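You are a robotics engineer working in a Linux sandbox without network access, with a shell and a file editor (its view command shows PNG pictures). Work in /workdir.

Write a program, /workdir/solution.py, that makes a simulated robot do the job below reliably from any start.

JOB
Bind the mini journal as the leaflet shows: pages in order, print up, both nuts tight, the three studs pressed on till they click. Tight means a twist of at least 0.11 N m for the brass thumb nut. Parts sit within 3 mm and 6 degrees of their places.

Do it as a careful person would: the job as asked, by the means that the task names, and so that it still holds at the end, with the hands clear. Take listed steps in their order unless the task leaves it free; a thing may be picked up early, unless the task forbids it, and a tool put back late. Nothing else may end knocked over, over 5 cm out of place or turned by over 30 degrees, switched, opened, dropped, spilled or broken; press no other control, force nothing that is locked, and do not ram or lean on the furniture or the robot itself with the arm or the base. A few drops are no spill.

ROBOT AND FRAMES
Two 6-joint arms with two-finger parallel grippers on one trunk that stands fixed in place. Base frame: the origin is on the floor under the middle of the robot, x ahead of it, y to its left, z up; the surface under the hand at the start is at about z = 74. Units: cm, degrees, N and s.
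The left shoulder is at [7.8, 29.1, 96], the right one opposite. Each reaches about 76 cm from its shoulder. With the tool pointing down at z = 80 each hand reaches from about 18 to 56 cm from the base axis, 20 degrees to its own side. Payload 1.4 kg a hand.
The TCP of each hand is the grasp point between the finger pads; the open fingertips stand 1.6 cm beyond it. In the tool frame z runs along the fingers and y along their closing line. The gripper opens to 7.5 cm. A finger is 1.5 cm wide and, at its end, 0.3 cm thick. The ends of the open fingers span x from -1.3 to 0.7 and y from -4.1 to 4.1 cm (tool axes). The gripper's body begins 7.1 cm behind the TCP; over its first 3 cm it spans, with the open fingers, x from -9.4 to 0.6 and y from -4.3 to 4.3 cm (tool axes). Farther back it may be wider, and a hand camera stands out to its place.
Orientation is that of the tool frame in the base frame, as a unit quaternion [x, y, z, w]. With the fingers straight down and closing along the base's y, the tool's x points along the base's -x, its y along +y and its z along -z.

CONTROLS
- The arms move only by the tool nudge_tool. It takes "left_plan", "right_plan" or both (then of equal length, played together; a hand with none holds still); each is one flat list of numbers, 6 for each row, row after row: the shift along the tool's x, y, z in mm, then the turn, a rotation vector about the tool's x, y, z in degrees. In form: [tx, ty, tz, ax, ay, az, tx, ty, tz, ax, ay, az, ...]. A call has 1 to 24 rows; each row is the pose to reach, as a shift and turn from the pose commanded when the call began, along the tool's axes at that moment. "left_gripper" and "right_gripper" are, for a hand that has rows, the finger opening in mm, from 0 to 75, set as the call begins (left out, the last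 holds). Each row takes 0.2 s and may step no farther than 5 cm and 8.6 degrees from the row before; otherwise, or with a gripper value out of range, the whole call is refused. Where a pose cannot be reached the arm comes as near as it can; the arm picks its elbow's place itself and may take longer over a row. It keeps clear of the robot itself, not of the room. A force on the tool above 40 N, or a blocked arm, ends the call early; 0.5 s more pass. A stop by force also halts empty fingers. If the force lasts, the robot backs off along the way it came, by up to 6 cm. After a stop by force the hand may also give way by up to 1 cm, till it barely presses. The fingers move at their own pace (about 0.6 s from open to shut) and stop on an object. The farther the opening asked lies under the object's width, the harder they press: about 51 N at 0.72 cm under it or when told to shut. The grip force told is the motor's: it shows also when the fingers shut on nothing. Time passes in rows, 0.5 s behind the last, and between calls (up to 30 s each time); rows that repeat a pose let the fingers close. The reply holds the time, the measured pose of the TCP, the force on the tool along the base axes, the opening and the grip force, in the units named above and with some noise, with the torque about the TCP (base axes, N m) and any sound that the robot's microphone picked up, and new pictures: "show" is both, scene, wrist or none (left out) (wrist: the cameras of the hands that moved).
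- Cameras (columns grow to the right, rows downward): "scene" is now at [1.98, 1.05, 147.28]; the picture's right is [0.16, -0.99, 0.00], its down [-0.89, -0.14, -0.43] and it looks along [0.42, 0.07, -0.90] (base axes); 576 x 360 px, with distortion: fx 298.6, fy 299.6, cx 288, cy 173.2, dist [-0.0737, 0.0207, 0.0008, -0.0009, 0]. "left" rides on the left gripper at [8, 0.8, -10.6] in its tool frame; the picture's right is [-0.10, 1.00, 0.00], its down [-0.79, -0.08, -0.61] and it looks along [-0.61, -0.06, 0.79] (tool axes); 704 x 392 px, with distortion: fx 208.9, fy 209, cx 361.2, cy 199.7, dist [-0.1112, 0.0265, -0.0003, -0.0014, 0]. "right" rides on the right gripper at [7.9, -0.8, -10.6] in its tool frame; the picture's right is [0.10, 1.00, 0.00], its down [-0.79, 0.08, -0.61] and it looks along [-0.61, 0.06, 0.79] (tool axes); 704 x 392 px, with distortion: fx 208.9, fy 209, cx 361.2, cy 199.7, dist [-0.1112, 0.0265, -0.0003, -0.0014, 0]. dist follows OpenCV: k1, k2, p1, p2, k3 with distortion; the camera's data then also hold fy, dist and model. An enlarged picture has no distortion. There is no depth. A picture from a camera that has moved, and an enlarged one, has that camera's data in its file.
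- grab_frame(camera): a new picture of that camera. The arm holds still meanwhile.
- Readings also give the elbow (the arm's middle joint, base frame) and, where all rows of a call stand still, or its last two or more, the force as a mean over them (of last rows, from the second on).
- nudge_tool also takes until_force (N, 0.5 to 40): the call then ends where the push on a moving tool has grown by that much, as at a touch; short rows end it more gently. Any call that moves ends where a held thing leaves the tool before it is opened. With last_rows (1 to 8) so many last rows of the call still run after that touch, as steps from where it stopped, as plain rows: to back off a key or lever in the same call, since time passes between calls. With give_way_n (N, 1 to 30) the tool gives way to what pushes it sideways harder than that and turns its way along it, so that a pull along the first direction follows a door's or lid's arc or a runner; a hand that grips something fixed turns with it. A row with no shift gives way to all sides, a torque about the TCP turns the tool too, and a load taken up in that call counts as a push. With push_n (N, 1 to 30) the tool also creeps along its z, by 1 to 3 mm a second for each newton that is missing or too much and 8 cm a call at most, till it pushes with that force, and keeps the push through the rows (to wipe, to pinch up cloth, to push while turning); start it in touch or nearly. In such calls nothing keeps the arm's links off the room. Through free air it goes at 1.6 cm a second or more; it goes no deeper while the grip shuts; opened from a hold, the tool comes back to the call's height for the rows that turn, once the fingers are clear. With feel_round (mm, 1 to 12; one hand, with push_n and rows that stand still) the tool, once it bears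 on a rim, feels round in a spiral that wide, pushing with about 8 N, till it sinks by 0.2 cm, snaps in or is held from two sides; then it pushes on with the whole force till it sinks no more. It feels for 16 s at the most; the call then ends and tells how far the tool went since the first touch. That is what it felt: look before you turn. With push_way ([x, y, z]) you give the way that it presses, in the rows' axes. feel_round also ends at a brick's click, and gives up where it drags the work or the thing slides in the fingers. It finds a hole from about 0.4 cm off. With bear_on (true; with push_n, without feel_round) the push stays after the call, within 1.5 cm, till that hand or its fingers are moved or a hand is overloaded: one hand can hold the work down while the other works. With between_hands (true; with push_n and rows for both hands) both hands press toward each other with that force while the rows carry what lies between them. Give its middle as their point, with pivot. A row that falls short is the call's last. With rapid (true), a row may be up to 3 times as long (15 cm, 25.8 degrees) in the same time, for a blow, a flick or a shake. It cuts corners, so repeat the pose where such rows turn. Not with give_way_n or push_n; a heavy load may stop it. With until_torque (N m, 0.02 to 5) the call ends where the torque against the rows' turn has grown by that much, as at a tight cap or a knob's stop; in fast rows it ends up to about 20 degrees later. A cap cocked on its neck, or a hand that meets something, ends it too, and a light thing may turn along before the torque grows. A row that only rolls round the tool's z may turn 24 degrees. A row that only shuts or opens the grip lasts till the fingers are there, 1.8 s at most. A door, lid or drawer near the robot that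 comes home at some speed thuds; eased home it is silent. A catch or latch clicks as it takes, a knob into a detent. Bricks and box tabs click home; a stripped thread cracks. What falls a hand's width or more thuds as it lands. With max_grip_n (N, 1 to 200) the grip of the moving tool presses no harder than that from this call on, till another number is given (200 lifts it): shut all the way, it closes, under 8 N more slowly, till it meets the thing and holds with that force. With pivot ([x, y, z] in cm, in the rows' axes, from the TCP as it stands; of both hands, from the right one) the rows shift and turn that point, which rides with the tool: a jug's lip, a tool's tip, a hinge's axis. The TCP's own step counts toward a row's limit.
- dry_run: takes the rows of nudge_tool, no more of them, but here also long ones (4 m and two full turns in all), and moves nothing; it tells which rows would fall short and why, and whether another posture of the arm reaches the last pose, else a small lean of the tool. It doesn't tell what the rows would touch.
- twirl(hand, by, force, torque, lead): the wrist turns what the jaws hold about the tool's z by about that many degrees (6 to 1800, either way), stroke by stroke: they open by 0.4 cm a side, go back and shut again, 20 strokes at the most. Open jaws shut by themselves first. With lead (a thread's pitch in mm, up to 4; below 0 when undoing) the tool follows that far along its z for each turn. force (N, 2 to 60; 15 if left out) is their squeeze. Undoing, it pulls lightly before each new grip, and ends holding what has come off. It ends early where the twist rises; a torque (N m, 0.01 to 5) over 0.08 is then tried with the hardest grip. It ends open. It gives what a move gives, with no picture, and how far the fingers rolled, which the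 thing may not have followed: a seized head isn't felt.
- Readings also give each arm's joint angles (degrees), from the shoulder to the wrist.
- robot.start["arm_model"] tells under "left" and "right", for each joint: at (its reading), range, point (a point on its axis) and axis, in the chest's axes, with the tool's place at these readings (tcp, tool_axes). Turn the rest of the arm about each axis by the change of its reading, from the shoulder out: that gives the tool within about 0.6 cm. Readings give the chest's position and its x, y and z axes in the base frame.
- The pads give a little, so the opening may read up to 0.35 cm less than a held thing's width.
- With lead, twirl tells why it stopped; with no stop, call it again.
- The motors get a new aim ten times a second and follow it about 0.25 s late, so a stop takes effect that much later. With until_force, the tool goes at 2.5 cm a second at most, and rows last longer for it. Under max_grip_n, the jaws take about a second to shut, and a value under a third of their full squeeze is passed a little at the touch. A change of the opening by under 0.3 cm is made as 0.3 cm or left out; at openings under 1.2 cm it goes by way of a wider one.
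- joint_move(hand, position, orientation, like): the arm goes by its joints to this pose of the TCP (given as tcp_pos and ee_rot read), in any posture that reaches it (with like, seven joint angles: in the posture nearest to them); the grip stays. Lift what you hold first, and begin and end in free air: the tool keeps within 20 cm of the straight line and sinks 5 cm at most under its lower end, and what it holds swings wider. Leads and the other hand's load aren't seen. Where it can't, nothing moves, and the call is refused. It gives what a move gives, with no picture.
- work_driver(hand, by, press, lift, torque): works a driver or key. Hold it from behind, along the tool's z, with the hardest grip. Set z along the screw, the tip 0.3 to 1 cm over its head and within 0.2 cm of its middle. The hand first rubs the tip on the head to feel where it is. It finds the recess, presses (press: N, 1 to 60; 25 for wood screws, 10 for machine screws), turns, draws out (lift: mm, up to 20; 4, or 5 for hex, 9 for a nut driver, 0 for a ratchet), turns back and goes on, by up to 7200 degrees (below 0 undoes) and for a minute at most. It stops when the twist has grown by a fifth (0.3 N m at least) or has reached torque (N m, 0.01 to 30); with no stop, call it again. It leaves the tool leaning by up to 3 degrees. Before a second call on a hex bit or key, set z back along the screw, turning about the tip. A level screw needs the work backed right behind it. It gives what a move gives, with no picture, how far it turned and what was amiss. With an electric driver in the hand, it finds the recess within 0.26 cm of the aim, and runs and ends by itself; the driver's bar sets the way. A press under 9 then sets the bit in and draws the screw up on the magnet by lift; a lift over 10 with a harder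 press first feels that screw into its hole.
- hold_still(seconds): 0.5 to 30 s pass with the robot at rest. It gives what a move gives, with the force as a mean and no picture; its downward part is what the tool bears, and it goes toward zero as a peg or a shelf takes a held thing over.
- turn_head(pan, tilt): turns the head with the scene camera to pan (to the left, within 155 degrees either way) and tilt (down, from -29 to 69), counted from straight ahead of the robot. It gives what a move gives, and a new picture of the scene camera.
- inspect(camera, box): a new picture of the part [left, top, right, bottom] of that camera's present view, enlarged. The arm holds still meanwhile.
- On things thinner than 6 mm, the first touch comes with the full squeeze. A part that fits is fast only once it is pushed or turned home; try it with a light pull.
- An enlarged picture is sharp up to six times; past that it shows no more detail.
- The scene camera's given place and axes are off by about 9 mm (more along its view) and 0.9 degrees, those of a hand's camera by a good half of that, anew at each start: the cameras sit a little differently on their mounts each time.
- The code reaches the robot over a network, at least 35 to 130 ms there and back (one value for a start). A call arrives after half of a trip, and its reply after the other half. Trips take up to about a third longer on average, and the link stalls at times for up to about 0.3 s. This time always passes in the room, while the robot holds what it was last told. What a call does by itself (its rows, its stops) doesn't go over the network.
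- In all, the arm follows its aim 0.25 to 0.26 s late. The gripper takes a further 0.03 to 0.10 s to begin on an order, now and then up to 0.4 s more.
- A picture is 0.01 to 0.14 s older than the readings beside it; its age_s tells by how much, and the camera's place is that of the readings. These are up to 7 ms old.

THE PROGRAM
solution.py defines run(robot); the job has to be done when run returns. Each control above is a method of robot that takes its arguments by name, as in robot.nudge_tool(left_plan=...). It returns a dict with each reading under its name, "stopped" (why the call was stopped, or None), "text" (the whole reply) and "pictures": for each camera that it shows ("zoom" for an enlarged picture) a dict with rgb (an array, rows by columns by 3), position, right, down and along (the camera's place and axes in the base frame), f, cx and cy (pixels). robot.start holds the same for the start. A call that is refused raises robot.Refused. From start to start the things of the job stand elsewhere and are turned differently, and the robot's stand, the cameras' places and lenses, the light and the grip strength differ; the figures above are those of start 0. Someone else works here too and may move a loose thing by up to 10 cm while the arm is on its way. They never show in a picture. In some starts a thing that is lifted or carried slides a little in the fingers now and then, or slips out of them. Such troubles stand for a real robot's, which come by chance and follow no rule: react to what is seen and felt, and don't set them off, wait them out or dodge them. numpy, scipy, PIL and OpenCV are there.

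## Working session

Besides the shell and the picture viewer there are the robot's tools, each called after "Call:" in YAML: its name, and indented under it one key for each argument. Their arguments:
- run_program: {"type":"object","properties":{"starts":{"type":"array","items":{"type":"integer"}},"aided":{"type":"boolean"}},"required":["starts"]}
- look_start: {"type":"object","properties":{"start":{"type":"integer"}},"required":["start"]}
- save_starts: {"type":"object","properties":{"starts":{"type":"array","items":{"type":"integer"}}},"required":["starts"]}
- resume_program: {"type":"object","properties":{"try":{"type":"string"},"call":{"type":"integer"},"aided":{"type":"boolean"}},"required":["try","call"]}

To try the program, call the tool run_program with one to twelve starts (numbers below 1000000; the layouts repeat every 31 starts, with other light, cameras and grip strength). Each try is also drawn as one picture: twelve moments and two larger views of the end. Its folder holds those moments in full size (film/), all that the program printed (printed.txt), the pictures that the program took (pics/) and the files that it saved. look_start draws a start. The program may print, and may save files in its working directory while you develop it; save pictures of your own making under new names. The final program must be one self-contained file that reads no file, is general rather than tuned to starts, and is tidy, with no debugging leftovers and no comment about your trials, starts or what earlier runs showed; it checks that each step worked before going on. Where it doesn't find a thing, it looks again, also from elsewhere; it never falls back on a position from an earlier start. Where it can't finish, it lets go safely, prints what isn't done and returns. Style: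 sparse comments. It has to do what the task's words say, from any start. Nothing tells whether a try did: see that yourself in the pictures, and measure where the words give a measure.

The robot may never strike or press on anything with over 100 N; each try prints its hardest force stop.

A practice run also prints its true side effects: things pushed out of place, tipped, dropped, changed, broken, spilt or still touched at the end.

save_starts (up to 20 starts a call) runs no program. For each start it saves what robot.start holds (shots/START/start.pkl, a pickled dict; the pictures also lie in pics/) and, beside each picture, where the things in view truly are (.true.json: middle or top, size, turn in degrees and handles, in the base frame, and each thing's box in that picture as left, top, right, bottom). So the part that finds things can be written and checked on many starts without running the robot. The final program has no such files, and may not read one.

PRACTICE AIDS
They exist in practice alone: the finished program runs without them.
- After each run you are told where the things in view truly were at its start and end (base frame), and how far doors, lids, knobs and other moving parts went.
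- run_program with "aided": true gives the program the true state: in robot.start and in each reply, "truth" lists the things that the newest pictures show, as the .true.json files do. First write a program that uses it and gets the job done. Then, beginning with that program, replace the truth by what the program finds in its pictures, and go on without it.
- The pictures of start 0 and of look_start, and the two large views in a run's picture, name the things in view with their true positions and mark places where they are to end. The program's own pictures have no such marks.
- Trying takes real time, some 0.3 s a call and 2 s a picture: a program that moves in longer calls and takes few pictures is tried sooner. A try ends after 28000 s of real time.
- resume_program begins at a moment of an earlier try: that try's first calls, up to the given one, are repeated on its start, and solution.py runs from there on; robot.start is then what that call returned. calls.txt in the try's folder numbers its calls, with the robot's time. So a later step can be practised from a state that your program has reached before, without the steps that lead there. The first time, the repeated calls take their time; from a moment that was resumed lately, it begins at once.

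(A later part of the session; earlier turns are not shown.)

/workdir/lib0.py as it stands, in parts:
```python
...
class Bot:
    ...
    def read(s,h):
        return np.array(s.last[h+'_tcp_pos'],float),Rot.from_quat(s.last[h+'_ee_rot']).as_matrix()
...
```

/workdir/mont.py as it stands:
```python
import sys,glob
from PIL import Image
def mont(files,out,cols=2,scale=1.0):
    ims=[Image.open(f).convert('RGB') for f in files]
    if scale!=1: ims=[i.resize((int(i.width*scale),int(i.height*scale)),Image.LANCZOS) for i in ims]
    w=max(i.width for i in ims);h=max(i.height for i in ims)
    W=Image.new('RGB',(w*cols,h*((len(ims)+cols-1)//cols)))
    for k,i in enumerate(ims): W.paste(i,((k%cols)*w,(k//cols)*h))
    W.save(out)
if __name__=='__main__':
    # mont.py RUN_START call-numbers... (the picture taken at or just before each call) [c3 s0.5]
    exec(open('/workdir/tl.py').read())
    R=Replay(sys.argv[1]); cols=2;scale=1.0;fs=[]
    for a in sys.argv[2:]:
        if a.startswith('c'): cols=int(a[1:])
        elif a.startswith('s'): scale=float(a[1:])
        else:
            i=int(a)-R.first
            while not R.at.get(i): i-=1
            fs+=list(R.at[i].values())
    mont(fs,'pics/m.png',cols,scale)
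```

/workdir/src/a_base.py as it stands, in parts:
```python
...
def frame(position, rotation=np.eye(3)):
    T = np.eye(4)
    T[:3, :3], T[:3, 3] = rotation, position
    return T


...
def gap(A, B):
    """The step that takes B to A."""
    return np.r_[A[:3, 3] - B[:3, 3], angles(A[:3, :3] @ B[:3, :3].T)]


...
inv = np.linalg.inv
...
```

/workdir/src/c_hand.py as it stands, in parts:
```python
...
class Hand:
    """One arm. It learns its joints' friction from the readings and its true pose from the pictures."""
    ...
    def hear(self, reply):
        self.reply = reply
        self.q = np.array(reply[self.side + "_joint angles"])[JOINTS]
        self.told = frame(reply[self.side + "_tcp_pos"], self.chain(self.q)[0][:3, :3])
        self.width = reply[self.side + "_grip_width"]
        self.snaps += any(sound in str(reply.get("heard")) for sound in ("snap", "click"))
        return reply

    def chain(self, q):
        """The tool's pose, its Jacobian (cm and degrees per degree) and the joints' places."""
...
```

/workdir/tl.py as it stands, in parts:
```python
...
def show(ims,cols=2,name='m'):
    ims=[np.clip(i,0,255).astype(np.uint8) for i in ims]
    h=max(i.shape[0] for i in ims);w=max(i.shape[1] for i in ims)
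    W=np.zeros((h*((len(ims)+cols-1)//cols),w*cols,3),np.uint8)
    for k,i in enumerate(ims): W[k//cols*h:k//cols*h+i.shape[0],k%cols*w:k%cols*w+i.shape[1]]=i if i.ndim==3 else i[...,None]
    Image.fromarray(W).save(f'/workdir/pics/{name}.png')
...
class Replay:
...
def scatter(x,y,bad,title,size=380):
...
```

```bash
cd /workdir && ls runs | tail -12; grep -n "" runs/043_start3/dbg.txt | awk -F'[][ ]' '{ if ($2+0>=372) print }' | cut -c1-220 | grep -v "watch" | head -150
```

```text
038_start0
039_start14
040_start14
040_start3
040_start6
040_start7
041_start3
042_start3
043_start14
043_start3
043_start6
043_start7
230:[372 536] posts [-3.62  1.86] [3.57 1.88] 0.97 0.98 152
231:[372 536]    laid [ 0.01 -0.    0.01  0.01  0.02  0.01] [0.01 0.01 0.25] 0.79 152 [([37.5, -4.7, 80.0], -90.0, 0)]
232:[372 536] DONE spine strip
233:[372 536] CHECKPOINT 372
234:[375 540]    lies [-12.56   7.03  75.6 ] tilt 0.01 -138.85 [2.71, 1.48, 1.25] 0.82 63
235:[375 540] == near nut -1.45 right lean 0 yaw 60 cost 0.55 then None 0 None 1.78 1.6
236:[379 558]    lies [-12.58   7.02  75.6 ] tilt 0.02 47.01 [2.61, 1.37, 0.72] 0.75 46
237:[382 561]    between [ 0.   -0.01  0.  ] 0.75 35
238:[382 561]    settled [-0.06  0.11  0.05  0.44 -0.28 -0.04] 94.4
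241:[389 566]    pin [-3.64  1.86 80.6 ] [-0.01 -0.  ] 0.68
243:[391 566]    line [ 5.13  8.17 -0.02 -4.12  0.16 -0.11  0.01] 81.4
245:[394 569]    line [-1.02  0.16 -0.    0.41  0.02 -0.14  0.01] 83.2
247:[397 571]    dip [-0.   -0.01 -0.5 ] 0.63 [0.3, 0.4, 0.3]
248:[400 579] == strokes left 14.0 120
249:[405 587]    sits [-0.    0.01  0.49 -0.07  0.38  0.  ] 0.82 109
250:[408 589]    sits [-0.   -0.    0.46 -0.3   0.15 -0.  ] 0.73 97
251:[411 597]    stroke 0 0.06 [-1.5  0.4  0.7] 79.4 [([34.0, -4.6, 81.3], 127.0, 0), ([54.9, -30.2, 74.7], 90.0, 0)]
252:[418 614]    stroke 1 0.03 [ 1.8 -1.1  3. ] 79.2 [([33.9, -4.6, 81.3], 3.0, 0), ([54.9, -30.2, 74.7], 90.0, 0)]
253:[426 632]    stroke 2 0.01 [-0.4  0.9 -0.1] 78.9 [([33.9, -4.6, 81.2], -117.0, 0), ([54.9, -30.2, 74.7], 90.0, 0)]
254:[432 640]    sits [-0.    0.03  0.43 -0.02  0.2  -0.  ] 0.77 98
255:[435 648]    stroke 3 0.03 [-0.2  0.4  1. ] 79.0 [([33.9, -4.6, 81.2], 124.0, 0), ([54.9, -30.2, 74.7], 90.0, 0)]
256:[442 665]    stroke 4 0.03 [ 0.3 -0.2  1.5] 79.5 [([33.9, -4.6, 81.2], 3.0, 0), ([54.9, -30.2, 74.7], 90.0, 0)]
257:[449 682]    stroke 5 0.02 [ 0.4 -0.2 -0.1] 79.9 [([33.9, -4.6, 81.2], -116.0, 0), ([54.9, -30.2, 74.7], 90.0, 0)]
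258:[455 691]    sits [ 0.   -0.02  0.4  -0.1   0.19 -0.  ] 0.8 96
259:[460 702]    stroke 6 -0.01 [-0.1 -0.3  2.3] 79.9 [([33.9, -4.6, 81.1], 125.0, 0), ([54.9, -30.2, 74.7], 90.0, 0)]
260:[467 718]    stroke 7 -0.0 [ 0.3 -0.3  1. ] 79.8 [([33.9, -4.6, 81.1], 1.0, 0), ([54.9, -30.2, 74.7], 90.0, 0)]
261:[475 736]    stroke 8 -0.0 [ 0.4 -0.8  0.5] 79.9 [([34.0, -4.6, 81.1], -119.0, 0), ([54.9, -30.2, 74.7], 90.0, 0)]
262:[481 745]    sits [-0.    0.02  0.35  0.    0.19 -0.  ] 0.8 99
263:[484 753]    stroke 9 0.01 [-1.4  0.  -1.1] 79.7 [([33.9, -4.6, 81.1], 121.0, 0), ([54.9, -30.2, 74.7], 90.0, 0)]
264:[493 772]    stroke 10 -0.01 [0.1 0.2 0.8] 79.7 [([33.9, -4.6, 81.0], 2.0, 0), ([54.9, -30.2, 74.7], 90.0, 0)]
265:[500 789]    stroke 11 0.05 [ 0.3 -0.1  0.1] 79.8 [([33.9, -4.6, 81.0], -118.0, 0), ([54.9, -30.2, 74.7], 90.0, 0)]
266:[506 798]    sits [-0.   -0.01  0.23  0.16  0.31 -0.  ] 0.8 99
267:[509 806]    stroke 12 0.04 [1.1 1.3 0.6] 79.8 [([33.9, -4.6, 81.0], 123.0, 0), ([54.9, -30.2, 74.7], 90.0, 0)]
268:[516 823]    stroke 13 0.02 [-0.9  1.7 -0.2] 80.0 [([33.9, -4.6, 80.9], 3.0, 0), ([54.9, -30.2, 74.7], 90.0, 0)]
269:[523 840]    stroke 14 0.02 [-0.1  0.7  0.7] 79.6 [([33.9, -4.6, 80.9], -116.0, 0), ([54.9, -30.2, 74.7], 90.0, 0)]
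270:[529 849]    sits [-0.01  0.02  0.2   0.01  0.25 -0.  ] 0.75 96
271:[532 857]    stroke 15 -0.0 [ 0.1 -1.3  3.3] 80.0 [([33.9, -4.6, 80.9], 125.0, 0), ([54.9, -30.2, 74.7], 90.0, 0)]
272:[540 875]    stroke 16 0.01 [-0.1  1.  -0.5] 80.0 [([34.0, -4.6, 80.9], 3.0, 0), ([54.9, -30.2, 74.7], 90.0, 0)]
273:[548 893]    stroke 17 0.06 [ 0.1 -0.6  0. ] 80.2 [([33.9, -4.6, 80.8], -116.0, 0), ([54.9, -30.2, 74.7], 90.0, 0)]
274:[554 902]    sits [-0.02  0.06  0.09  0.09 -0.04 -0.  ] 0.77 96
275:[557 910]    stroke 18 -0.0 [0.2 0.7 0. ] 79.9 [([34.0, -4.6, 80.8], 174.0, 0), ([54.9, -30.2, 74.7], 90.0, 0)]
276:[563 925] TROUBLE the left hand was stopped: stopped in row 24 (left hand): the held thing left the tool; the commanded pose is now the measured one
277:[566 929] == strokes left 14.0 120
278:[571 936]    sits [-0.02  0.07  0.16 -0.07 -0.24 -0.  ] 0.85 110
279:[574 938]    sits [-0.02  0.07  0.13  0.13  0.02  0.  ] 0.8 93
280:[576 945] TROUBLE the left hand was stopped: stopped in row 22 (left hand): the held thing left the tool; the commanded pose is now the measured one
281:[579 948] == strokes left 14.0 120
282:[583 954]    sits [-0.02  0.08  0.16 -0.17 -0.02 -0.  ] 0.73 110
283:[586 956]    sits [-0.02  0.08  0.11 -0.02 -0.2  -0.  ] 0.77 95
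284:[589 964] TROUBLE the left hand was stopped: stopped in row 19 (left hand): the held thing left the tool; the commanded pose is now the measured one
285:[592 967] == strokes left 14.0 120
286:[596 972]    sits [-0.02  0.09  0.06 -0.31  0.02  0.  ] 0.82 109
287:[599 974]    sits [-0.02  0.09  0.04 -0.21 -0.1  -0.  ] 0.78 97
288:[601 980] TROUBLE the left hand was stopped: stopped in row 18 (left hand): the held thing left the tool; the commanded pose is now the measured one
289:[604 984] == strokes left 14.0 120
290:[608 989]    sits [-0.03  0.09  0.06 -0.23  0.03 -0.  ] 0.8 109
291:[611 991]    sits [-0.03  0.08 -0.01 -0.15 -0.1  -0.  ] 0.77 98
292:[614 998] TROUBLE the left hand was stopped: stopped in row 19 (left hand): the held thing left the tool; the commanded pose is now the measured one
293:[617 1002] == strokes left 14.0 120
294:[621 1007]    sits [-0.02  0.12  0.16 -0.07 -0.13 -0.  ] 0.83 110
295:[624 1009]    sits [-0.02  0.09  0.13 -0.18 -0.06 -0.  ] 0.82 94
296:[627 1016] TROUBLE the left hand was stopped: stopped in row 19 (left hand): the held thing left the tool; the commanded pose is now the measured one
297:[630 1020] == strokes left 14.0 120
298:[634 1025]    sits [-0.03  0.11  0.06 -0.26  0.04  0.  ] 0.83 107
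299:[637 1027]    sits [-0.03  0.11  0.07 -0.28 -0.1  -0.  ] 0.85 95
300:[640 1034] TROUBLE the left hand was stopped: stopped in row 19 (left hand): the held thing left the tool; the commanded pose is now the measured one
301:[643 1038] == strokes left 14.0 120
302:[647 1044]    sits [-0.02  0.1   0.09 -0.02  0.01  0.  ] 0.85 110
303:[650 1046]    sits [-0.02  0.1   0.07 -0.24 -0.2  -0.  ] 0.78 98
304:[652 1052] TROUBLE the left hand was stopped: stopped in row 22 (left hand): the held thing left the tool; the commanded pose is now the measured one
305:[655 1056] == strokes left 14.0 120
306:[659 1062]    sits [-0.02  0.09  0.17  0.13 -0.15 -0.  ] 0.82 110
307:[662 1064]    sits [-0.02  0.1   0.12  0.12 -0.16 -0.  ] 0.77 100
308:[664 1070] TROUBLE the left hand was stopped: stopped in row 19 (left hand): the held thing left the tool; the commanded pose is now the measured one
309:[667 1073] == strokes left 14.0 120
310:[671 1079]    sits [-0.02  0.1   0.1   0.23 -0.43 -0.  ] 0.92 109
311:[674 1081]    sits [-0.02  0.09  0.03 -0.24 -0.19 -0.  ] 0.87 98
312:[678 1090]    stroke 0 0.22 [-1.6  0.1  0.3] 79.9 [([34.0, -4.5, 80.8], 150.0, 0), ([54.9, -30.2, 74.7], 90.0, 0)]
313:[687 1108] TROUBLE the left hand was stopped: stopped in row 19 (left hand): the held thing left the tool; the commanded pose is now the measured one
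314:[690 1112] == strokes left 14.0 120
315:[694 1117]    sits [-0.02  0.08  0.07 -0.01  0.    0.  ] 0.87 108
316:[697 1119]    sits [-0.02  0.06  0.    0.3   0.13 -0.  ] 0.85 95
317:[700 1126] TROUBLE the left hand was stopped: stopped in row 19 (left hand): the held thing left the tool; the commanded pose is now the measured one
318:[703 1130] == strokes left 14.0 120
319:[707 1135]    sits [-0.03  0.12  0.07 -0.1  -0.12 -0.  ] 0.87 108
320:[710 1137]    sits [-0.03  0.12  0.05  0.09 -0.08 -0.  ] 0.9 95
321:[712 1143] TROUBLE the left hand was stopped: stopped in row 20 (left hand): the held thing left the tool; the commanded pose is now the measured one
322:[715 1146] == strokes left 14.0 120
323:[719 1152]    sits [-0.03  0.11  0.06  0.03 -0.17 -0.  ] 0.85 109
324:[722 1154]    sits [-0.03  0.13  0.05  0.16  0.08 -0.  ] 0.85 95
325:[724 1160] TROUBLE the left hand was stopped: stopped in row 20 (left hand): the held thing left the tool; the commanded pose is now the measured one
326:[727 1164] == strokes left 14.0 120
327:[731 1170]    sits [-0.03  0.12  0.08  0.21 -0.26 -0.  ] 0.85 111
328:[734 1172]    sits [-0.03  0.11  0.08  0.19 -0.28 -0.  ] 0.87 97
329:[737 1180]    stroke 0 0.24 [-2.9  0.6 -0.7] 79.9 [([34.0, -4.5, 80.8], 147.0, 0), ([54.9, -30.2, 74.7], 90.0, 0)]
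330:[743 1195] TROUBLE the left hand was stopped: stopped in row 20 (left hand): the held thing left the tool; the commanded pose is now the measured one
331:[746 1198] == strokes left 14.0 120
332:[750 1204]    sits [-0.03  0.13  0.1  -0.12 -0.12 -0.  ] 0.85 109
333:[753 1206]    sits [-0.03  0.13  0.06  0.2   0.   -0.  ] 0.87 99
334:[756 1213] TROUBLE the left hand was stopped: stopped in row 20 (left hand): the held thing left the tool; the commanded pose is now the measured one
335:[759 1216] == strokes left 14.0 120
336:[763 1222]    sits [-0.02  0.08  0.08 -0.1   0.01 -0.  ] 0.82 112
337:[766 1224]    sits [-0.02  0.07  0.06  0.08 -0.16  0.  ] 0.83 96
338:[769 1232] TROUBLE the left hand was stopped: stopped in row 22 (left hand): the held thing left the tool; the commanded pose is now the measured one
339:[772 1235] == strokes left 14.0 120
340:[776 1241]    sits [-0.01  0.03  0.08 -0.18 -0.09 -0.  ] 0.87 113
341:[779 1243]    sits [-0.01  0.04  0.07  0.17  0.15 -0.  ] 0.83 95
342:[782 1251]    stroke 0 0.24 [-0.7 -0.4  0.4] 80.0 [([34.0, -4.5, 80.8], 145.0, 0), ([54.9, -30.2, 74.7], 90.0, 0)]
343:[788 1266] TROUBLE the left hand was stopped: stopped in row 21 (left hand): the held thing left the tool; the commanded pose is now the measured one
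344:[791 1270] == strokes left 14.0 120
345:[795 1276]    sits [-0.03  0.13  0.1  -0.07 -0.11  0.  ] 0.88 110
346:[798 1278]    sits [-0.03  0.13  0.08  0.24 -0.03 -0.  ] 0.88 97
347:[800 1284] TROUBLE the left hand was stopped: stopped in row 21 (left hand): the held thing left the tool; the commanded pose is now the measured one
348:[803 1287] == strokes left 14.0 120
349:[807 1293]    sits [-0.03  0.11  0.1  -0.26 -0.02  0.  ] 0.87 109
350:[810 1295]    sits [-0.03  0.12  0.05  0.06 -0.06 -0.  ] 0.85 98
351:[813 1303] TROUBLE the left hand was stopped: stopped in row 21 (left hand): the held thing left the tool; the commanded pose is now the measured one
352:[816 1306] == strokes left 14.0 120
353:[820 1312]    sits [-0.02  0.06  0.09 -0.08 -0.15  0.  ] 0.87 112
354:[823 1314]    sits [-0.02  0.07  0.05  0.07 -0.1  -0.  ] 0.88 94
355:[827 1322] TROUBLE the left hand was stopped: stopped in row 21 (left hand): the held thing left the tool; the commanded pose is now the measured one
356:[830 1326] == strokes left 14.0 120
357:[834 1332]    sits [-0.03  0.12  0.09 -0.33 -0.12 -0.  ] 0.87 109
358:[837 1334]    sits [-0.03  0.12  0.07  0.   -0.07  0.  ] 0.77 98
359:[840 1341] TROUBLE the left hand was stopped: stopped in row 19 (left hand): the held thing left the tool; the commanded pose is now the measured one
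360:[843 1344] == strokes left 14.0 120
361:[847 1350]    sits [-0.03  0.15  0.1  -0.23 -0.14  0.  ] 0.85 109
362:[850 1352]    sits [-0.03  0.11  0.03  0.33  0.13 -0.  ] 0.82 98
363:[852 1358] TROUBLE the left hand was stopped: stopped in row 21 (left hand): the held thing left the tool; the commanded pose is now the measured one
364:[855 1362] == strokes left 14.0 120
365:[859 1368]    sits [-0.03  0.14  0.12 -0.09 -0.2   0.  ] 0.87 111
366:[862 1370]    sits [-0.03  0.14  0.08  0.01  0.01  0.  ] 0.83 100
367:[865 1377] TROUBLE the left hand was stopped: stopped in row 21 (left hand): the held thing left the tool; the commanded pose is now the measured one
368:[868 1380] CHECKPOINT 868
369:[873 1392]    lies [ 17.42 -23.68  74.7 ] tilt 0.01 -25.76 [2.79, 1.49, 1.26] 0.83 77
370:[873 1392] == far nut -0.78 right lean 0 yaw 90 cost 1.22 then None 0 None 1.78 1.6
371:[877 1408]    lies [ 17.44 -23.68  74.7 ] tilt 0.0 -101.27 [2.5, 1.3, 0.67] 0.75 47
372:[880 1410]    between [0.01 0.06 0.  ] 0.83 39
373:[882 1413]    settled [ 0.   -0.06 -0.03 -0.14  0.16 -0.01] 55.8
376:[889 1419]    pin [ 3.64  1.84 80.6 ] [ 0.06 -0.04] 0.7
378:[891 1419]    line [10.21  2.43 -0.02 -4.47  0.57 -0.89  0.06] 56.5
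380:[894 1422]    line [-1.91 -1.76  0.    0.05 -0.03  0.03  0.01] 63.9
382:[898 1424]    line [-2.34  2.12 -0.   -0.03  0.04  0.01 -0.19] 64.3
384:[902 1427]    line [-1.41 -0.41  0.   -0.06 -0.06  0.01 -0.04] 64.2
386:[907 1431]    line [-2.73  0.24  0.   -0.21  0.05  0.15  0.09] 64.1
388:[911 1434]    line [-1.03 -0.12  0.    0.32  0.06  0.1   0.17] 64.6
390:[914 1435]    dip [-0.01 -0.03 -0.4 ] 0.26 [-0.1, -1.6, -0.4]
391:[916 1438] == strokes right 14.0 120
392:[920 1442]    sits [-0.04 -0.    0.53 -0.35  0.17  0.  ] 0.72 79
393:[923 1444]    sits [-0.01 -0.    0.46 -0.21 -0.17 -0.  ] 0.87 66
```

```bash
cd /workdir && grep -n "" runs/043_start3/dbg.txt | awk -F'[][ ]' '{ if ($2+0>=1020) print }' | cut -d: -f2- | cut -c1-170 | grep -v "watch" | head -150
```

```text
[1020 1651]    stroke 11 0.03 [1.7 1.2 0.5] 80.5 [([34.0, -4.4, 80.9], 143.0, 0), ([41.2, -4.6, 81.0], 59.0, 0)]
[1026 1660]    sits [ 0.11  0.02  0.19 -0.34  0.02 -0.  ] 0.88 63
[1031 1670]    stroke 12 0.0 [ 0.2 -0.3  0. ] 81.5 [([34.0, -4.4, 80.8], 143.0, 0), ([41.2, -4.6, 81.0], -61.0, 0)]
[1038 1687]    stroke 13 0.03 [-0.7 -0.6  0.9] 80.6 [([34.0, -4.4, 80.8], 143.0, 0), ([41.2, -4.6, 80.9], 179.0, 0)]
[1045 1704]    stroke 14 0.03 [-0.4 -1.2  0.8] 80.8 [([34.0, -4.4, 80.8], 143.0, 0), ([41.2, -4.6, 80.9], 59.0, 0)]
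[1051 1713]    sits [ 0.09  0.01  0.21 -0.27 -0.07 -0.  ] 0.83 65
[1057 1724]    stroke 15 0.03 [-2.8 -0.9  0. ] 80.8 [([34.0, -4.5, 80.8], 143.0, 0), ([41.2, -4.6, 80.9], -60.0, 0)]
[1064 1741]    stroke 16 0.04 [-0.4 -0.3  1.4] 81.0 [([34.0, -4.4, 80.8], 143.0, 0), ([41.2, -4.6, 80.9], 179.0, 0)]
[1072 1759]    stroke 17 0.0 [ 0.6 -0.8  0.5] 80.5 [([34.0, -4.4, 80.9], 143.0, 0), ([41.2, -4.6, 80.8], 59.0, 0)]
[1078 1768]    sits [ 0.12  0.01  0.02 -0.08  0.15  0.  ] 0.85 66
[1083 1778]    stroke 18 0.21 [ 0.4 -1.4  0.8] 81.2 [([34.0, -4.4, 80.8], 142.0, 0), ([41.2, -4.6, 80.8], -29.0, 0)]
[1092 1797]    stroke 19 0.29 [ 0.9 -0.9  1.2] 80.8 [([34.0, -4.4, 80.8], 142.0, 1), ([41.2, -4.6, 80.8], -31.0, 1)]
[1096 1800]    sits [ 0.04  0.03  0.02 -0.21 -0.12 -0.  ] 0.48 114
[1096 1800] DONE far nut
[1096 1800] CHECKPOINT 1096
[1099 1805]    lies [  3.62 -34.58  75.35] tilt 0.01 156.4 [2.28, 1.27, 1.25] 0.95 63
[1099 1805] == blue stud -0.6 right lean 0 yaw 20 cost 1.4 then None 0 None 1.5 1.6
[1103 1814]    lies [  3.57 -34.65  75.35] tilt 0.0 52.15 [2.12, 1.12, 0.85] 0.9 72
[1106 1817]    between [0.03 0.07 0.  ] 0.5 60
[1106 1817]    settled [-0.1   0.05 -0.03 -0.15  0.07 -0.02] 95.3
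[1113 1824]    pin [-3.62 -0.86 80.14] [0.   0.17] 0.98
[1115 1824]    line [ 8.98  6.44  0.06 -4.47  0.14 -0.27 -0.04] 95.0
[1118 1826] TROUBLE the blue stud isn't where it was expected
[1126 1837]    set down [  2.38 -35.08  75.44] 3.35 [ 0.19 -0.1   0.07 -0.07 -0.34 -0.17]
[1131 1842]    lies [  2.27 -35.06  75.35] tilt 0.0 -10.29 [2.06, 1.23, 1.19] 0.95 59
[1131 1842] == blue stud -0.82 right lean 0 yaw 340 cost 1.18 then None 0 None 1.5 1.6
[1135 1854]    lies [  2.26 -35.05  75.35] tilt 0.02 -30.84 [2.0, 1.16, 0.99] 0.92 44
[1138 1856]    between [-0.03 -0.04 -0.  ] 0.57 35
[1141 1860]    settled [ 0.11 -0.    0.03  0.16 -0.04  0.56] 95.1
[1149 1868]    pin [-3.63 -0.85 80.14] [-0.01  0.19] 0.93
[1151 1868]    line [ 8.98  9.76 -0.   -4.53  0.18 -0.22 -0.04] 95.8
[1154 1870] TROUBLE the blue stud isn't where it was expected
[1162 1881]    set down [  2.08 -34.95  75.48] 4.66 [ 0.18 -0.11  0.04 -0.12 -0.31 -0.01]
[1167 1885]    lies [  1.96 -34.93  75.35] tilt 0.0 30.13 [2.09, 1.28, 1.19] 0.97 63
[1167 1885] == blue stud -0.82 right lean 0 yaw 340 cost 1.18 then None 0 None 1.5 1.6
[1171 1896]    lies [  1.96 -34.93  75.35] tilt 0.01 -21.84 [1.98, 1.19, 1.03] 0.87 45
[1174 1899]    between [-0.01 -0.01 -0.  ] 0.55 34
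[1176 1901]    settled [ 0.02 -0.02  0.03  0.08  0.12  0.39] 96.3
[1184 1909]    pin [-3.62 -0.84 80.14] [-0.    0.19] 0.97
[1186 1909]    line [ 8.5  10.36 -0.01 -4.68  0.15 -0.2  -0.04] 96.0
[1189 1912] TROUBLE the blue stud isn't where it was expected
[1197 1922]    set down [  2.28 -35.    75.67] 3.95 [-0.08 -0.04 -0.14  0.1   0.32 -0.  ]
[1202 1926]    lies [  2.14 -34.98  75.35] tilt 0.01 -57.62 [2.06, 1.23, 1.12] 0.97 60
[1202 1926] == blue stud -0.82 right lean 0 yaw 340 cost 1.18 then None 0 None 1.5 1.6
[1206 1937]    lies [  2.15 -34.98  75.35] tilt 0.01 -31.41 [2.0, 1.2, 1.05] 0.92 44
[1209 1940]    between [-0.03  0.02 -0.  ] 0.55 35
[1211 1942]    settled [-0.    0.08 -0.01  0.09  0.14  0.18] 95.4
[1219 1950]    pin [-3.64 -0.85 80.14] [-0.02  0.19] 0.98
[1221 1950]    line [ 9.8   8.04 -0.02 -4.66  0.11 -0.27 -0.02] 94.9
[1224 1953] TROUBLE the blue stud isn't where it was expected
[1232 1963]    set down [  2.07 -34.88  75.59] 0.3 [ 0.   -0.13 -0.12 -0.17  0.08 -0.07]
[1237 1968]    lies [  2.06 -34.89  75.35] tilt 0.01 -5.34 [2.09, 1.25, 1.22] 0.98 62
[1237 1968] == blue stud -0.81 right lean 0 yaw 340 cost 1.19 then None 0 None 1.5 1.6
[1241 1980]    lies [  2.08 -34.89  75.35] tilt 0.01 3.48 [1.99, 1.18, 1.05] 0.9 45
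[1244 1982]    between [-0.02  0.01 -0.  ] 0.57 36
[1244 1982]    settled [ 0.08 -0.09 -0.03 -0.23 -0.14  0.1 ] 95.5
[1252 1990]    pin [-3.64 -0.86 80.14] [-0.02  0.17] 0.93
[1254 1990]    line [ 9.21  7.76 -0.03 -4.95  0.06 -0.21 -0.02] 93.6
[1257 1992] TROUBLE the blue stud isn't where it was expected
[1265 2003]    set down [  2.03 -34.82  75.6 ] 0.63 [ 0.05 -0.19 -0.12 -0.02 -0.11 -0.07]
[1270 2008]    lies [  2.05 -34.84  75.35] tilt 0.0 -62.2 [2.03, 1.2, 1.06] 0.95 62
[1270 2008] == blue stud -0.81 right lean 0 yaw 340 cost 1.19 then None 0 None 1.5 1.6
[1274 2019]    lies [  2.03 -34.83  75.35] tilt 0.01 -23.51 [1.97, 1.14, 0.94] 0.85 47
[1277 2021]    between [-0.02  0.01 -0.  ] 0.58 34
[1280 2025]    settled [ 0.1  -0.01  0.06 -0.31  0.53  0.61] 96.6
[1288 2032]    pin [-3.62 -0.84 80.14] [0.  0.2] 0.97
[1290 2032]    line [ 8.94  8.8  -0.01 -4.8   0.03 -0.25 -0.02] 94.1
[1293 2035] TROUBLE the blue stud isn't where it was expected
[1302 2047]    set down [  2.3  -35.15  75.57] 0.75 [-0.14  0.11 -0.09 -0.15  0.19 -0.01]
[1307 2052]    lies [  2.27 -35.09  75.35] tilt 0.0 150.61 [2.09, 1.26, 1.19] 0.95 61
[1307 2052] == blue stud -0.82 right lean 0 yaw 340 cost 1.18 then None 0 None 1.5 1.6
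[1311 2063]    lies [  2.26 -35.08  75.35] tilt 0.01 -47.08 [1.99, 1.18, 1.01] 0.88 43
[1314 2065]    between [-0.02  0.02 -0.  ] 0.47 35
[1315 2067]    settled [-0.13  0.08 -0.04  0.1  -0.01 -0.16] 94.4
[1323 2075]    pin [-3.63 -0.84 80.14] [-0.01  0.19] 0.97
[1325 2075]    line [ 9.54 10.51 -0.05 -4.81  0.15 -0.26 -0.04] 94.1
[1328 2078]    line [-3.8  -1.36 -0.    0.02  0.04  0.04  0.01] 95.5
[1333 2081]    line [-2.99  0.32 -0.01 -0.01  0.13 -0.04 -0.02] 95.4
[1337 2084]    line [-2.64 -0.79 -0.01 -0.    0.05 -0.22 -0.24] 95.4
[1341 2087]    line [-3.   -0.16 -0.01 -0.05  0.11 -0.14 -0.17] 95.4
[1345 2089]    line [-1.21 -1.92 -0.01 -0.05  0.03 -0.23 -0.17] 95.4
[1349 2092]    line [-2.9  -1.2  -0.01 -0.03  0.08 -0.23 -0.29] 95.4
[1355 2097]    line [-4.48 -0.19 -0.01 -0.08  0.1  -0.29 -0.49] 95.3
[1365 2106]    dip [0.19 0.05 0.01] 1.25 [0.6, -0.2, 2.3]
[1368 2108]    line [-5.41  0.39 -0.03 -0.31  0.36 -0.62 -0.48] 93.6
[1374 2113]    line [-1.87 -2.06 -0.03 -0.21  0.2  -0.86 -0.5 ] 93.6
[1380 2118]    line [-3.27 -2.09 -0.03 -0.22  0.22 -0.78 -0.53] 93.6
[1384 2120]    line [-4.16  0.01 -0.03 -0.34  0.37 -0.62 -0.43] 93.5
[1390 2125]    line [-3.85 -0.72 -0.03 -0.33  0.3  -0.77 -0.58] 93.5
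[1396 2130]    line [-3.89 -0.88 -0.04 -0.27  0.31 -0.86 -0.7 ] 93.5
[1402 2135]    line [-3.62 -0.61 -0.04 -0.36  0.31 -0.86 -0.68] 93.4
[1408 2140] TROUBLE the blue stud isn't where it was expected
[1416 2151]    set down [  2.05 -34.97  75.61] 3.62 [ 0.   -0.03 -0.1   0.07  0.29 -0.  ]
[1421 2155]    lies [  1.96 -34.94  75.35] tilt 0.0 15.51 [2.12, 1.25, 1.18] 0.98 62
[1421 2155] == blue stud -0.82 right lean 0 yaw 340 cost 1.18 then None 0 None 1.5 1.6
[1425 2166]    lies [  1.94 -34.96  75.35] tilt 0.01 -26.69 [1.99, 1.16, 1.01] 0.88 45
[1428 2168]    between [-0.01  0.04 -0.  ] 0.53 36
[1428 2168]    settled [ 0.1  -0.07 -0.01  0.04 -0.2  -0.23] 95.9
[1436 2176]    pin [-3.63 -0.85 80.14] [-0.01  0.19] 0.95
[1438 2176]    line [ 9.12  8.61 -0.01 -4.44  0.14 -0.26 -0.02] 95.7
[1441 2179] TROUBLE the blue stud isn't where it was expected
[1449 2189]    set down [  2.17 -34.98  75.47] 4.89 [ 0.08 -0.08  0.05 -0.15 -0.27 -0.15]
[1454 2194]    lies [  2.06 -34.97  75.35] tilt 0.01 -21.68 [2.1, 1.27, 1.13] 0.98 61
[1454 2194] == blue stud -0.82 right lean 0 yaw 340 cost 1.18 then None 0 None 1.5 1.6
[1458 2205]    lies [  2.05 -34.96  75.35] tilt 0.01 -12.59 [2.0, 1.17, 1.01] 0.9 46
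[1461 2207]    between [-0.   -0.03 -0.  ] 0.55 36
[1462 2209]    settled [-0.07  0.11 -0.06 -0.22  0.39  0.36] 95.5
[1470 2217]    pin [-3.62 -0.96 80.14] [0.   0.08] 0.97
[1472 2217]    line [10.82  9.2  -0.05 -4.63  0.19 -0.3  -0.01] 94.5
[1475 2219]    line [-3.69  1.47 -0.    0.56  0.16 -0.08  0.01] 96.1
[1480 2223]    line [-2.1  -3.28  0.    0.   -0.21 -0.17 -0.09] 96.1
[1486 2228]    line [-3.28 -1.1  -0.   -0.12 -0.1  -0.17 -0.2 ] 96.0
[1490 2231]    line [-1.64 -2.99 -0.   -0.06 -0.18 -0.24 -0.14] 96.0
[1496 2236]    line [-3.46  0.95 -0.01 -0.02  0.04 -0.29 -0.36] 96.0
[1500 2238]    line [-2.69 -0.33 -0.01  0.03 -0.05 -0.39 -0.38] 96.0
[1504 2241]    line [-3.78 -0.35 -0.01  0.02 -0.05 -0.39 -0.47] 96.0
[1514 2250]    dip [ 0.12  0.09 -0.25] 4.14 [0.9, 0.2, 1.3]
[1515 2251]    press 8 [0.3, 0.1, 7.9] [-3.65 -0.92 82.22] None None
[1516 2253]    press 12 [0.1, 0.5, 10.6] [-3.76 -0.91 81.88] snap None
[1521 2257]    sits [ 0.03  0.09  0.03 -0.41  0.13  0.  ] 0.65 94
[1521 2257] DONE blue stud
[1521 2257] CHECKPOINT 1521
[1524 2261]    lies [ 16.82 -12.39  74.45] tilt 0.0 47.66 [1.64, 1.15, 1.04] 0.68 61
[1524 2261] == green stud 0.97 right lean 15 yaw 10 cost 1.47 then None 0 None 1.7 1.6
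[1528 2274]    lies [ 16.81 -12.38  74.45] tilt 0.01 -26.64 [1.52, 0.59, 0.34] 0.67 21
[1531 2277]    between [-0.05 -0.03 -0.  ] 0.5 16
[1534 2281]    settled [-0.   -0.   -0.03  0.43  0.1  -0.27] 64.4
[1541 2286]    pin [-0.01 -0.96 80.14] [0.01 0.07] 0.95
[1543 2286]    line [ 9.18  6.56  0.01 -5.35 -0.03 -0.05 -0.03] 102.1
[1546 2288]    line [-0.62  1.72  0.    0.1   0.11 -0.06  0.03] 103.7
[1551 2292]    line [-1.12 -0.2   0.    0.04  0.01 -0.02  0.07] 103.7
[1554 2294]    dip [-0.01 -0.05 -0.29] 0.48 [-1.0, -0.8, -0.2]
[1555 2296]    press 8 [-0.6, 0.2, 7.1] [-0.29 -1.11 82.05] None None
[1556 2297]    press 12 [0.3, -0.1, 11.8] [-0.33 -1.1  82.01] None None
[1557 2299]    press 16 [1.1, -0.8, 15.0] [-0.33 -1.16 81.98] None None
[1558 2300]    press 20 [0.0, 0.2, 18.9] [-0.36 -1.13 81.87] snap None
[1563 2304]    sits [-0.06 -0.01 -0.03 -0.16  0.24  0.  ] 0.67 131
[1563 2304] DONE green stud
[1563 2304] CHECKPOINT 1563
[1566 2308]    lies [-16.69  -8.02  74.45] tilt 0.0 160.64 [2.08, 1.11, 1.11] 0.9 37
[1566 2308] == red stud 3.28 right lean -25 yaw 10 cost 2.45 then -25 0 [  2.57 -34.52] 1.9 1.6
[1570 2321]    lies [-16.68  -8.03  74.45] tilt 0.01 177.74 [1.88, 0.99, 0.75] 0.7 26
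[1573 2324]    between [ 0.05  0.02 -0.  ] 0.63 18
[1585 2338]    settled [ 0.33  0.13 -0.27  0.23 -0.38 -0.47] 114.6
[1586 2339] TROUBLE the fingers missed the red stud
[1589 2343] == red stud 3.28 right lean -25 yaw 10 cost 2.45 then -25 0 [  2.57 -34.52] 1.9 1.6
[1593 2354]    lies [-15.82  -7.86  74.45] tilt 0.01 -159.93 [1.02, 0.47, 0.47] 0.57 26
[1593 2354] == red stud 5.21 left lean 35 yaw 190 cost 4.04 then 35 0 [-10.6    7.81] 1.9 1.6
[1599 2372]    lies [-15.81  -7.86  74.45] tilt 179.98 -46.07 [0.65, 0.35, 0.31] 0.63 19
[1599 2372] == red stud 14.5 right lean -30 yaw 350 cost 5.65 then 51 1 [ -3.08 -35.84] 1.9 1.6
```

```bash
cd /workdir && grep -E "^\[(111[0-9]|132[0-9]|133[0-9]|134[0-9]|135[0-9]) " runs/043_start3/dbg.txt | cut -c1-200; python3 mont.py 43_3 1113 1115 1118 1328 c2 s0.9
```

```text
[1112 1824]    watch [-3.59 -0.74 82.61] slip [ 0.01  0.04  0.03 -0.04 -0.04 -0.  ] 0.42 71
[1113 1824]    pin [-3.62 -0.86 80.14] [0.   0.17] 0.98
[1115 1824]    watch [-3.59 -0.71 82.61] slip [-0.    0.    0.   -0.04 -0.04 -0.  ] 0.42 68
[1115 1824]    line [ 8.98  6.44  0.06 -4.47  0.14 -0.27 -0.04] 95.0
[1118 1826] TROUBLE the blue stud isn't where it was expected
[1322 2075]    watch [-3.62 -0.91 82.72] slip [-0.    0.    0.   -0.02 -0.01 -0.  ] 0.53 76
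[1323 2075]    pin [-3.63 -0.84 80.14] [-0.01  0.19] 0.97
[1325 2075]    watch [-3.62 -0.91 82.72] slip [ 0.    0.    0.   -0.04 -0.02  0.  ] 0.45 76
[1325 2075]    line [ 9.54 10.51 -0.05 -4.81  0.15 -0.26 -0.04] 94.1
[1328 2078]    watch [-3.3  -0.66 81.11] slip [-0.   -0.   -0.   -0.04  0.01 -0.  ] 0.4 70
[1328 2078]    line [-3.8  -1.36 -0.    0.02  0.04  0.04  0.01] 95.5
[1333 2081]    watch [-3.34 -0.75 81.12] slip [-0.    0.    0.   -0.04 -0.01 -0.  ] 0.38 71
[1333 2081]    line [-2.99  0.32 -0.01 -0.01  0.13 -0.04 -0.02] 95.4
[1337 2084]    watch [-3.36 -0.68 81.12] slip [-0.   -0.   -0.   -0.03 -0.01 -0.  ] 0.38 71
[1337 2084]    line [-2.64 -0.79 -0.01 -0.    0.05 -0.22 -0.24] 95.4
[1341 2087]    watch [-3.33 -0.71 81.14] slip [ 0.    0.   -0.   -0.02 -0.   -0.  ] 0.38 72
[1341 2087]    line [-3.   -0.16 -0.01 -0.05  0.11 -0.14 -0.17] 95.4
[1345 2089]    watch [-3.44 -0.61 81.14] slip [ 0.   -0.   -0.   -0.04 -0.   -0.  ] 0.37 71
[1345 2089]    line [-1.21 -1.92 -0.01 -0.05  0.03 -0.23 -0.17] 95.4
[1349 2092]    watch [-3.34 -0.65 81.13] slip [-0.01  0.    0.   -0.01 -0.   -0.  ] 0.4 76
[1349 2092]    line [-2.9  -1.2  -0.01 -0.03  0.08 -0.23 -0.29] 95.4
[1355 2097]    watch [-3.24 -0.7  81.15] slip [ 0.01 -0.   -0.   -0.01 -0.01 -0.  ] 0.42 76
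[1355 2097]    line [-4.48 -0.19 -0.01 -0.08  0.1  -0.29 -0.49] 95.3
```

View /workdir/pics/m.png

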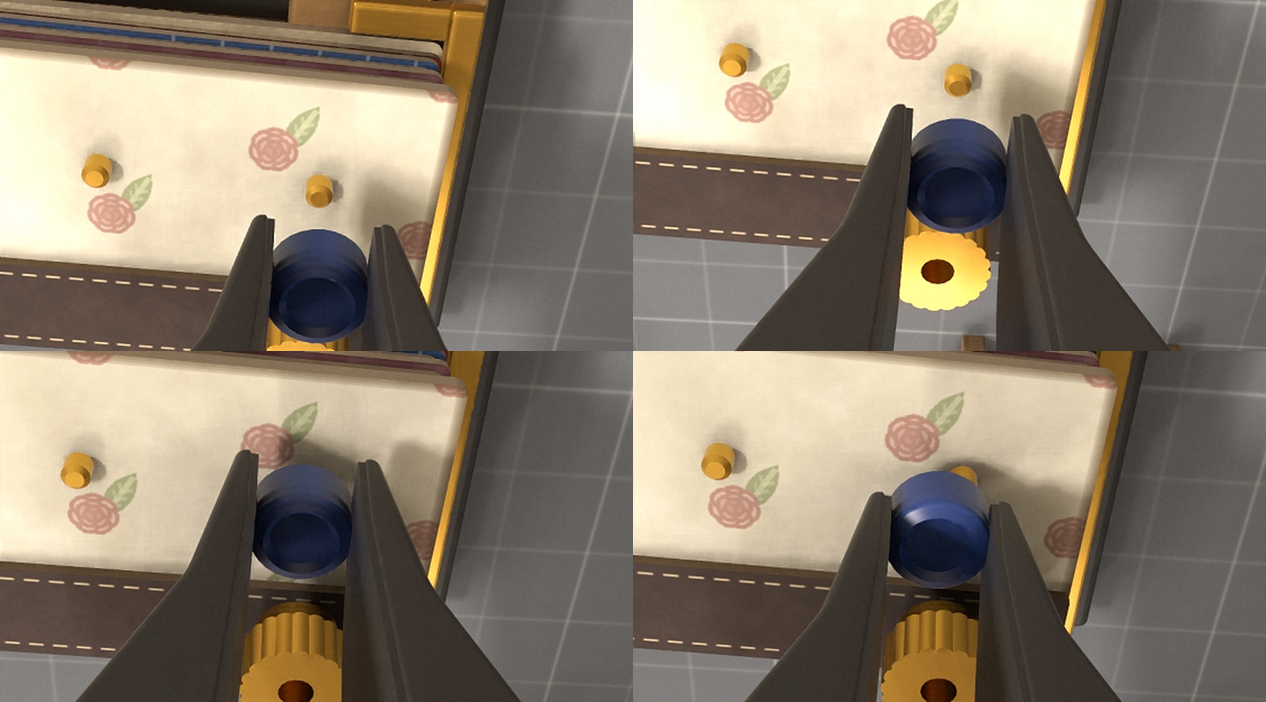

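```bash
cd /workdir && cat > t40.py <<'E'
exec(open('tl.py').read())
R=Replay('43_3')
for i in range(1325,1366):
    n,k,r=R.log[i]
    if n=='nudge_tool':
        print(i,np.array(r['right_joint angles'])[[0,1,3,4,5,6]],r['right_tcp_pos'],r['right_contact_force'],r['right_moment'],r['right_grip_width'],len(k['right_plan'])//6)
print([ (t['name'],t['centre'],t['yaw'],t['tilt']) for t in R.log[1328][2]['truth']['things'] if 'nut' in t['name'] or 'stud' in t['name'] or 'rose' in t['name']] if isinstance(R.log[1328][2]['truth'],dict) else [ (t['name'],t['centre'],t['yaw'],t['tilt']) for t in R.log[1328][2]['truth']])
E
python3 t40.py
```

```text
1326 [ 43.5  34.5  95.5  51.   90.9 -45.9] [34.54, -7.6, 82.71] [-0.4, -0.3, 1.4] [0.0, -0.01, 0.01] 1.39 6
1329 [ 43.6  34.5  95.4  51.1  91.2 -42.5] [34.31, -7.66, 82.73] [-0.2, -0.2, 0.0] [0.02, -0.02, -0.01] 1.39 3
1330 [ 43.7  34.5  95.4  51.2  91.  -45.2] [34.4, -7.59, 82.72] [0.0, -0.1, -0.3] [0.01, 0.01, 0.04] 1.39 3
1331 [ 43.7  34.5  95.4  51.3  91.  -46.2] [34.45, -7.6, 82.74] [-0.3, -0.5, 0.0] [0.02, 0.0, 0.04] 1.39 3
1334 [ 43.6  34.5  95.4  51.5  90.9 -44.1] [34.25, -7.66, 82.74] [-0.2, -0.5, -0.5] [-0.02, -0.04, 0.02] 1.39 3
1335 [ 43.6  34.5  95.4  51.6  90.4 -48.4] [34.46, -7.59, 82.71] [-0.4, -0.8, 0.0] [0.03, 0.0, 0.01] 1.39 3
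1338 [ 43.6  34.5  95.4  51.5  90.6 -46.2] [34.35, -7.62, 82.73] [-0.4, -0.3, 0.0] [0.02, 0.01, 0.0] 1.39 3
1339 [ 43.6  34.5  95.4  51.5  90.6 -47.7] [34.47, -7.61, 82.74] [-0.5, -0.8, -0.4] [0.05, 0.01, -0.05] 1.39 3
1342 [ 43.5  34.5  95.4  51.5  90.6 -45.5] [34.37, -7.68, 82.74] [-0.2, -0.3, -0.9] [0.04, 0.02, 0.0] 1.39 3
1343 [ 43.5  34.5  95.4  51.5  90.3 -47.7] [34.49, -7.64, 82.74] [-0.6, 0.6, 0.5] [0.0, 0.0, -0.04] 1.39 3
1346 [ 43.5  34.5  95.3  51.6  90.6 -45.6] [34.36, -7.68, 82.77] [-0.7, -0.3, -0.3] [0.02, -0.03, 0.01] 1.39 3
1347 [ 43.5  34.5  95.4  51.6  90.4 -48.9] [34.54, -7.61, 82.76] [-0.1, 0.1, -1.6] [0.0, 0.02, 0.01] 1.39 3
1350 [ 43.5  34.5  95.3  51.7  90.4 -46.2] [34.34, -7.69, 82.76] [-0.2, 0.3, -0.5] [0.02, 0.0, 0.0] 1.39 3
1351 [ 43.5  34.5  95.3  51.8  90.  -50.2] [34.52, -7.59, 82.73] [-0.6, -1.3, -1.0] [0.02, -0.03, -0.03] 1.39 3
1352 [ 43.6  34.5  95.4  51.8  90.  -50.9] [34.54, -7.54, 82.75] [-0.1, 0.9, -0.4] [0.0, 0.04, 0.01] 1.39 3
1353 [ 43.6  34.5  95.3  51.8  90.3 -50.9] [34.56, -7.6, 82.76] [0.1, 0.2, -0.5] [0.0, 0.01, -0.03] 1.39 3
1356 [ 43.6  34.5  95.4  51.8  90.3 -47.6] [34.34, -7.59, 82.76] [0.3, -0.6, 0.0] [0.02, -0.01, -0.02] 1.39 3
1357 [ 43.6  34.5  95.3  51.8  90.3 -49.6] [34.49, -7.63, 82.77] [0.1, 1.1, -1.2] [-0.03, 0.01, -0.01] 1.39 3
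1358 [ 43.6  34.5  95.3  51.9  90.1 -50.7] [34.51, -7.56, 82.76] [0.4, 0.1, 0.5] [-0.04, -0.01, 0.01] 1.39 3
1361 [ 43.6  35.2  95.2  52.1  90.1 -50.7] [34.4, -7.68, 82.4] [-1.6, -1.7, 0.7] [0.03, -0.01, -0.01] 1.39 5
1362 [ 43.7  35.2  95.1  52.1  90.1 -50.7] [34.42, -7.63, 82.41] [0.2, 0.5, 1.0] [0.03, 0.05, 0.0] 1.39 5
1363 [ 43.7  35.4  94.8  52.4  90.1 -50.7] [34.41, -7.63, 82.39] [0.6, -0.2, 2.3] [0.0, 0.06, 0.02] 1.39 6
[('red page', [37.5, -6.4, 78.2], -92.0, 0), ('yellow page', [37.5, -6.4, 78.4], -92.0, 0), ('blue page', [37.6, -6.5, 78.5], -92.0, 0), ('brown page', [37.5, -6.4, 78.8], -92.0, 0), ('pink page', [37.5, -6.5, 79.0], -92.0, 0), ('green page', [37.5, -6.4, 79.1], -92.0, 0), ('orange page', [37.6, -6.4, 79.3], -92.0, 0), ('purple page', [37.5, -6.4, 79.5], -92.0, 0), ('teal page', [37.5, -6.5, 79.6], -92.0, 0), ('rose-printed cover', [37.5, -6.5, 80.0], -92.0, 0), ('dark spine strip', [37.6, -4.6, 80.0], -92.0, 0), ('red cover stud', [20.8, -14.5, 74.4], -171.0, 0), ('blue cover stud', [34.2, -7.1, 81.1], 88.0, 1), ('brass thumb nut', [34.0, -4.5, 80.8], 142.0, 0), ('brass thumb nut', [41.2, -4.6, 80.8], -31.0, 0), ('journal back board', [37.5, -6.4, 79.5], -91.0, 0)]
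```

```bash
cd /workdir && cat > t41.py <<'E'
exec(open('tl.py').read())
for run in ('43_3','43_6','43_14','43_7'):
    R=Replay(run)
    H={s:Hand(R,s) for s in ('left','right')}
    for s,h in H.items():
        print(run,s,'home-read',h.home[:3,3]-R.start[s+'_tcp_pos'],'mount',h.told_mount[:3,3])
        D=[]
        for i in range(1,len(R.log)-1):
            n,k,r=R.log[i]; n2,k2,r2=R.log[i+1]
            if n=='nudge_tool' and n2=='inspect' and k2['camera']==s and s+'_plan' in k and 'refused' not in r:
                h.hear(r); p=r2['pictures']['zoom']
                T=frame(p['position'],Rotation.from_matrix(np.array([p['right'],p['down'],p['along']]).T).as_matrix())@inv(h.told_mount)
                g=gap(T,h.told); D.append(np.r_[h.told[:3,:3].T@g[:3],h.told[:3,:3].T@g[3:]])
        D=np.array(D); print('   ',len(D),np.median(D,0),D.std(0))
print(R.log[20][0],R.log[20][2].keys())
E
python3 t41.py
```

```text
43_3 left home-read [-0.02  0.   -0.01] mount [  7.89   0.8  -10.57]
    65 [ 0.04 -0.    0.03 -0.01  0.01  0.01] [0.03 0.02 0.02 0.04 0.05 0.04]
43_3 right home-read [-0.02 -0.01 -0.02] mount [  7.87  -0.63 -10.68]
    192 [ 0.01 -0.01 -0.   -0.03  0.03  0.01] [0.05 0.1  0.02 0.06 0.07 0.05]
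43_6 left home-read [-0.   -0.03  0.03] mount [  7.98   0.81 -10.52]
    136 [ 0.04 -0.02 -0.04 -0.04  0.    0.01] [0.04 0.03 0.02 0.06 0.05 0.05]
43_6 right home-read [ 0.01 -0.01  0.02] mount [  8.09  -0.83 -10.64]
    195 [-0.03  0.08 -0.07 -0.01  0.02  0.02] [0.03 0.09 0.03 0.04 0.06 0.05]
43_14 left home-read [ 0.01 -0.02 -0.02] mount [  7.94   0.8  -10.57]
    328 [-0.01 -0.    0.01 -0.03 -0.01  0.02] [0.03 0.03 0.02 0.04 0.06 0.06]
43_14 right home-read [ 0.01  0.01 -0.02] mount [  7.93  -0.67 -10.69]
    52 [-0.09 -0.06  0.07  0.01  0.01  0.01] [0.04 0.05 0.04 0.04 0.08 0.05]
43_7 left home-read [ 0.    0.   -0.01] mount [  8.     0.83 -10.56]
    295 [-0.02 -0.03 -0.01  0.02  0.01  0.02] [0.03 0.04 0.02 0.04 0.06 0.06]
43_7 right home-read [-0.  0.  0.] mount [  7.82  -0.69 -10.34]
    24 [-0.03 -0.01 -0.02  0.02  0.01  0.02] [0.02 0.03 0.02 0.04 0.05 0.05]
inspect dict_keys(['stopped', 'text', '4.27 times; it has an f, cx and cy of its own', 'truth', 'pictures'])
```

```bash
cd /workdir && cat > t41.py <<'E'
exec(open('tl.py').read())
ims=[]
for run,s in (('43_3','right'),('43_6','right'),('43_14','left')):
    R=Replay(run)
    h=Hand(R,s)
    D=[];Q=[]
    for i in range(1,len(R.log)-1):
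        n,k,r=R.log[i]; n2,k2,r2=R.log[i+1]
        if n=='nudge_tool' and n2=='inspect' and k2['camera']==s and s+'_plan' in k and 'refused' not in r:
            h.hear(r); p=r2['pictures']['zoom']
            T=frame(p['position'],Rotation.from_matrix(np.array([p['right'],p['down'],p['along']]).T).as_matrix())@inv(h.told_mount)
            g=gap(T,h.told); C=h.chain(h.q)[0]
            D.append(np.r_[h.told[:3,:3].T@g[:3],h.told[:3,:3].T@gap(T,C)[:3],h.told[:3,:3].T@gap(h.told,C)[:3]]); Q.append(np.r_[h.q,h.width,i])
    D=np.array(D);Q=np.array(Q)
    for j,t in ((5,'J6'),(6,'w'),(7,'i')):
        ims.append(scatter(Q[:,j],100*D[:,1],0*D[:,0],run+' cam-tcp '+t,300))
    ims.append(scatter(Q[:,5],100*D[:,4],0*D[:,0],'cam-chain J6',300))
    print(D.std(0))
show(ims,4)
E
python3 t41.py
```

```text
[0.05 0.1  0.02 0.05 0.1  0.03 0.03 0.02 0.02]
[0.03 0.09 0.03 0.04 0.09 0.04 0.03 0.03 0.03]
[0.03 0.03 0.02 0.04 0.04 0.02 0.03 0.02 0.02]
```

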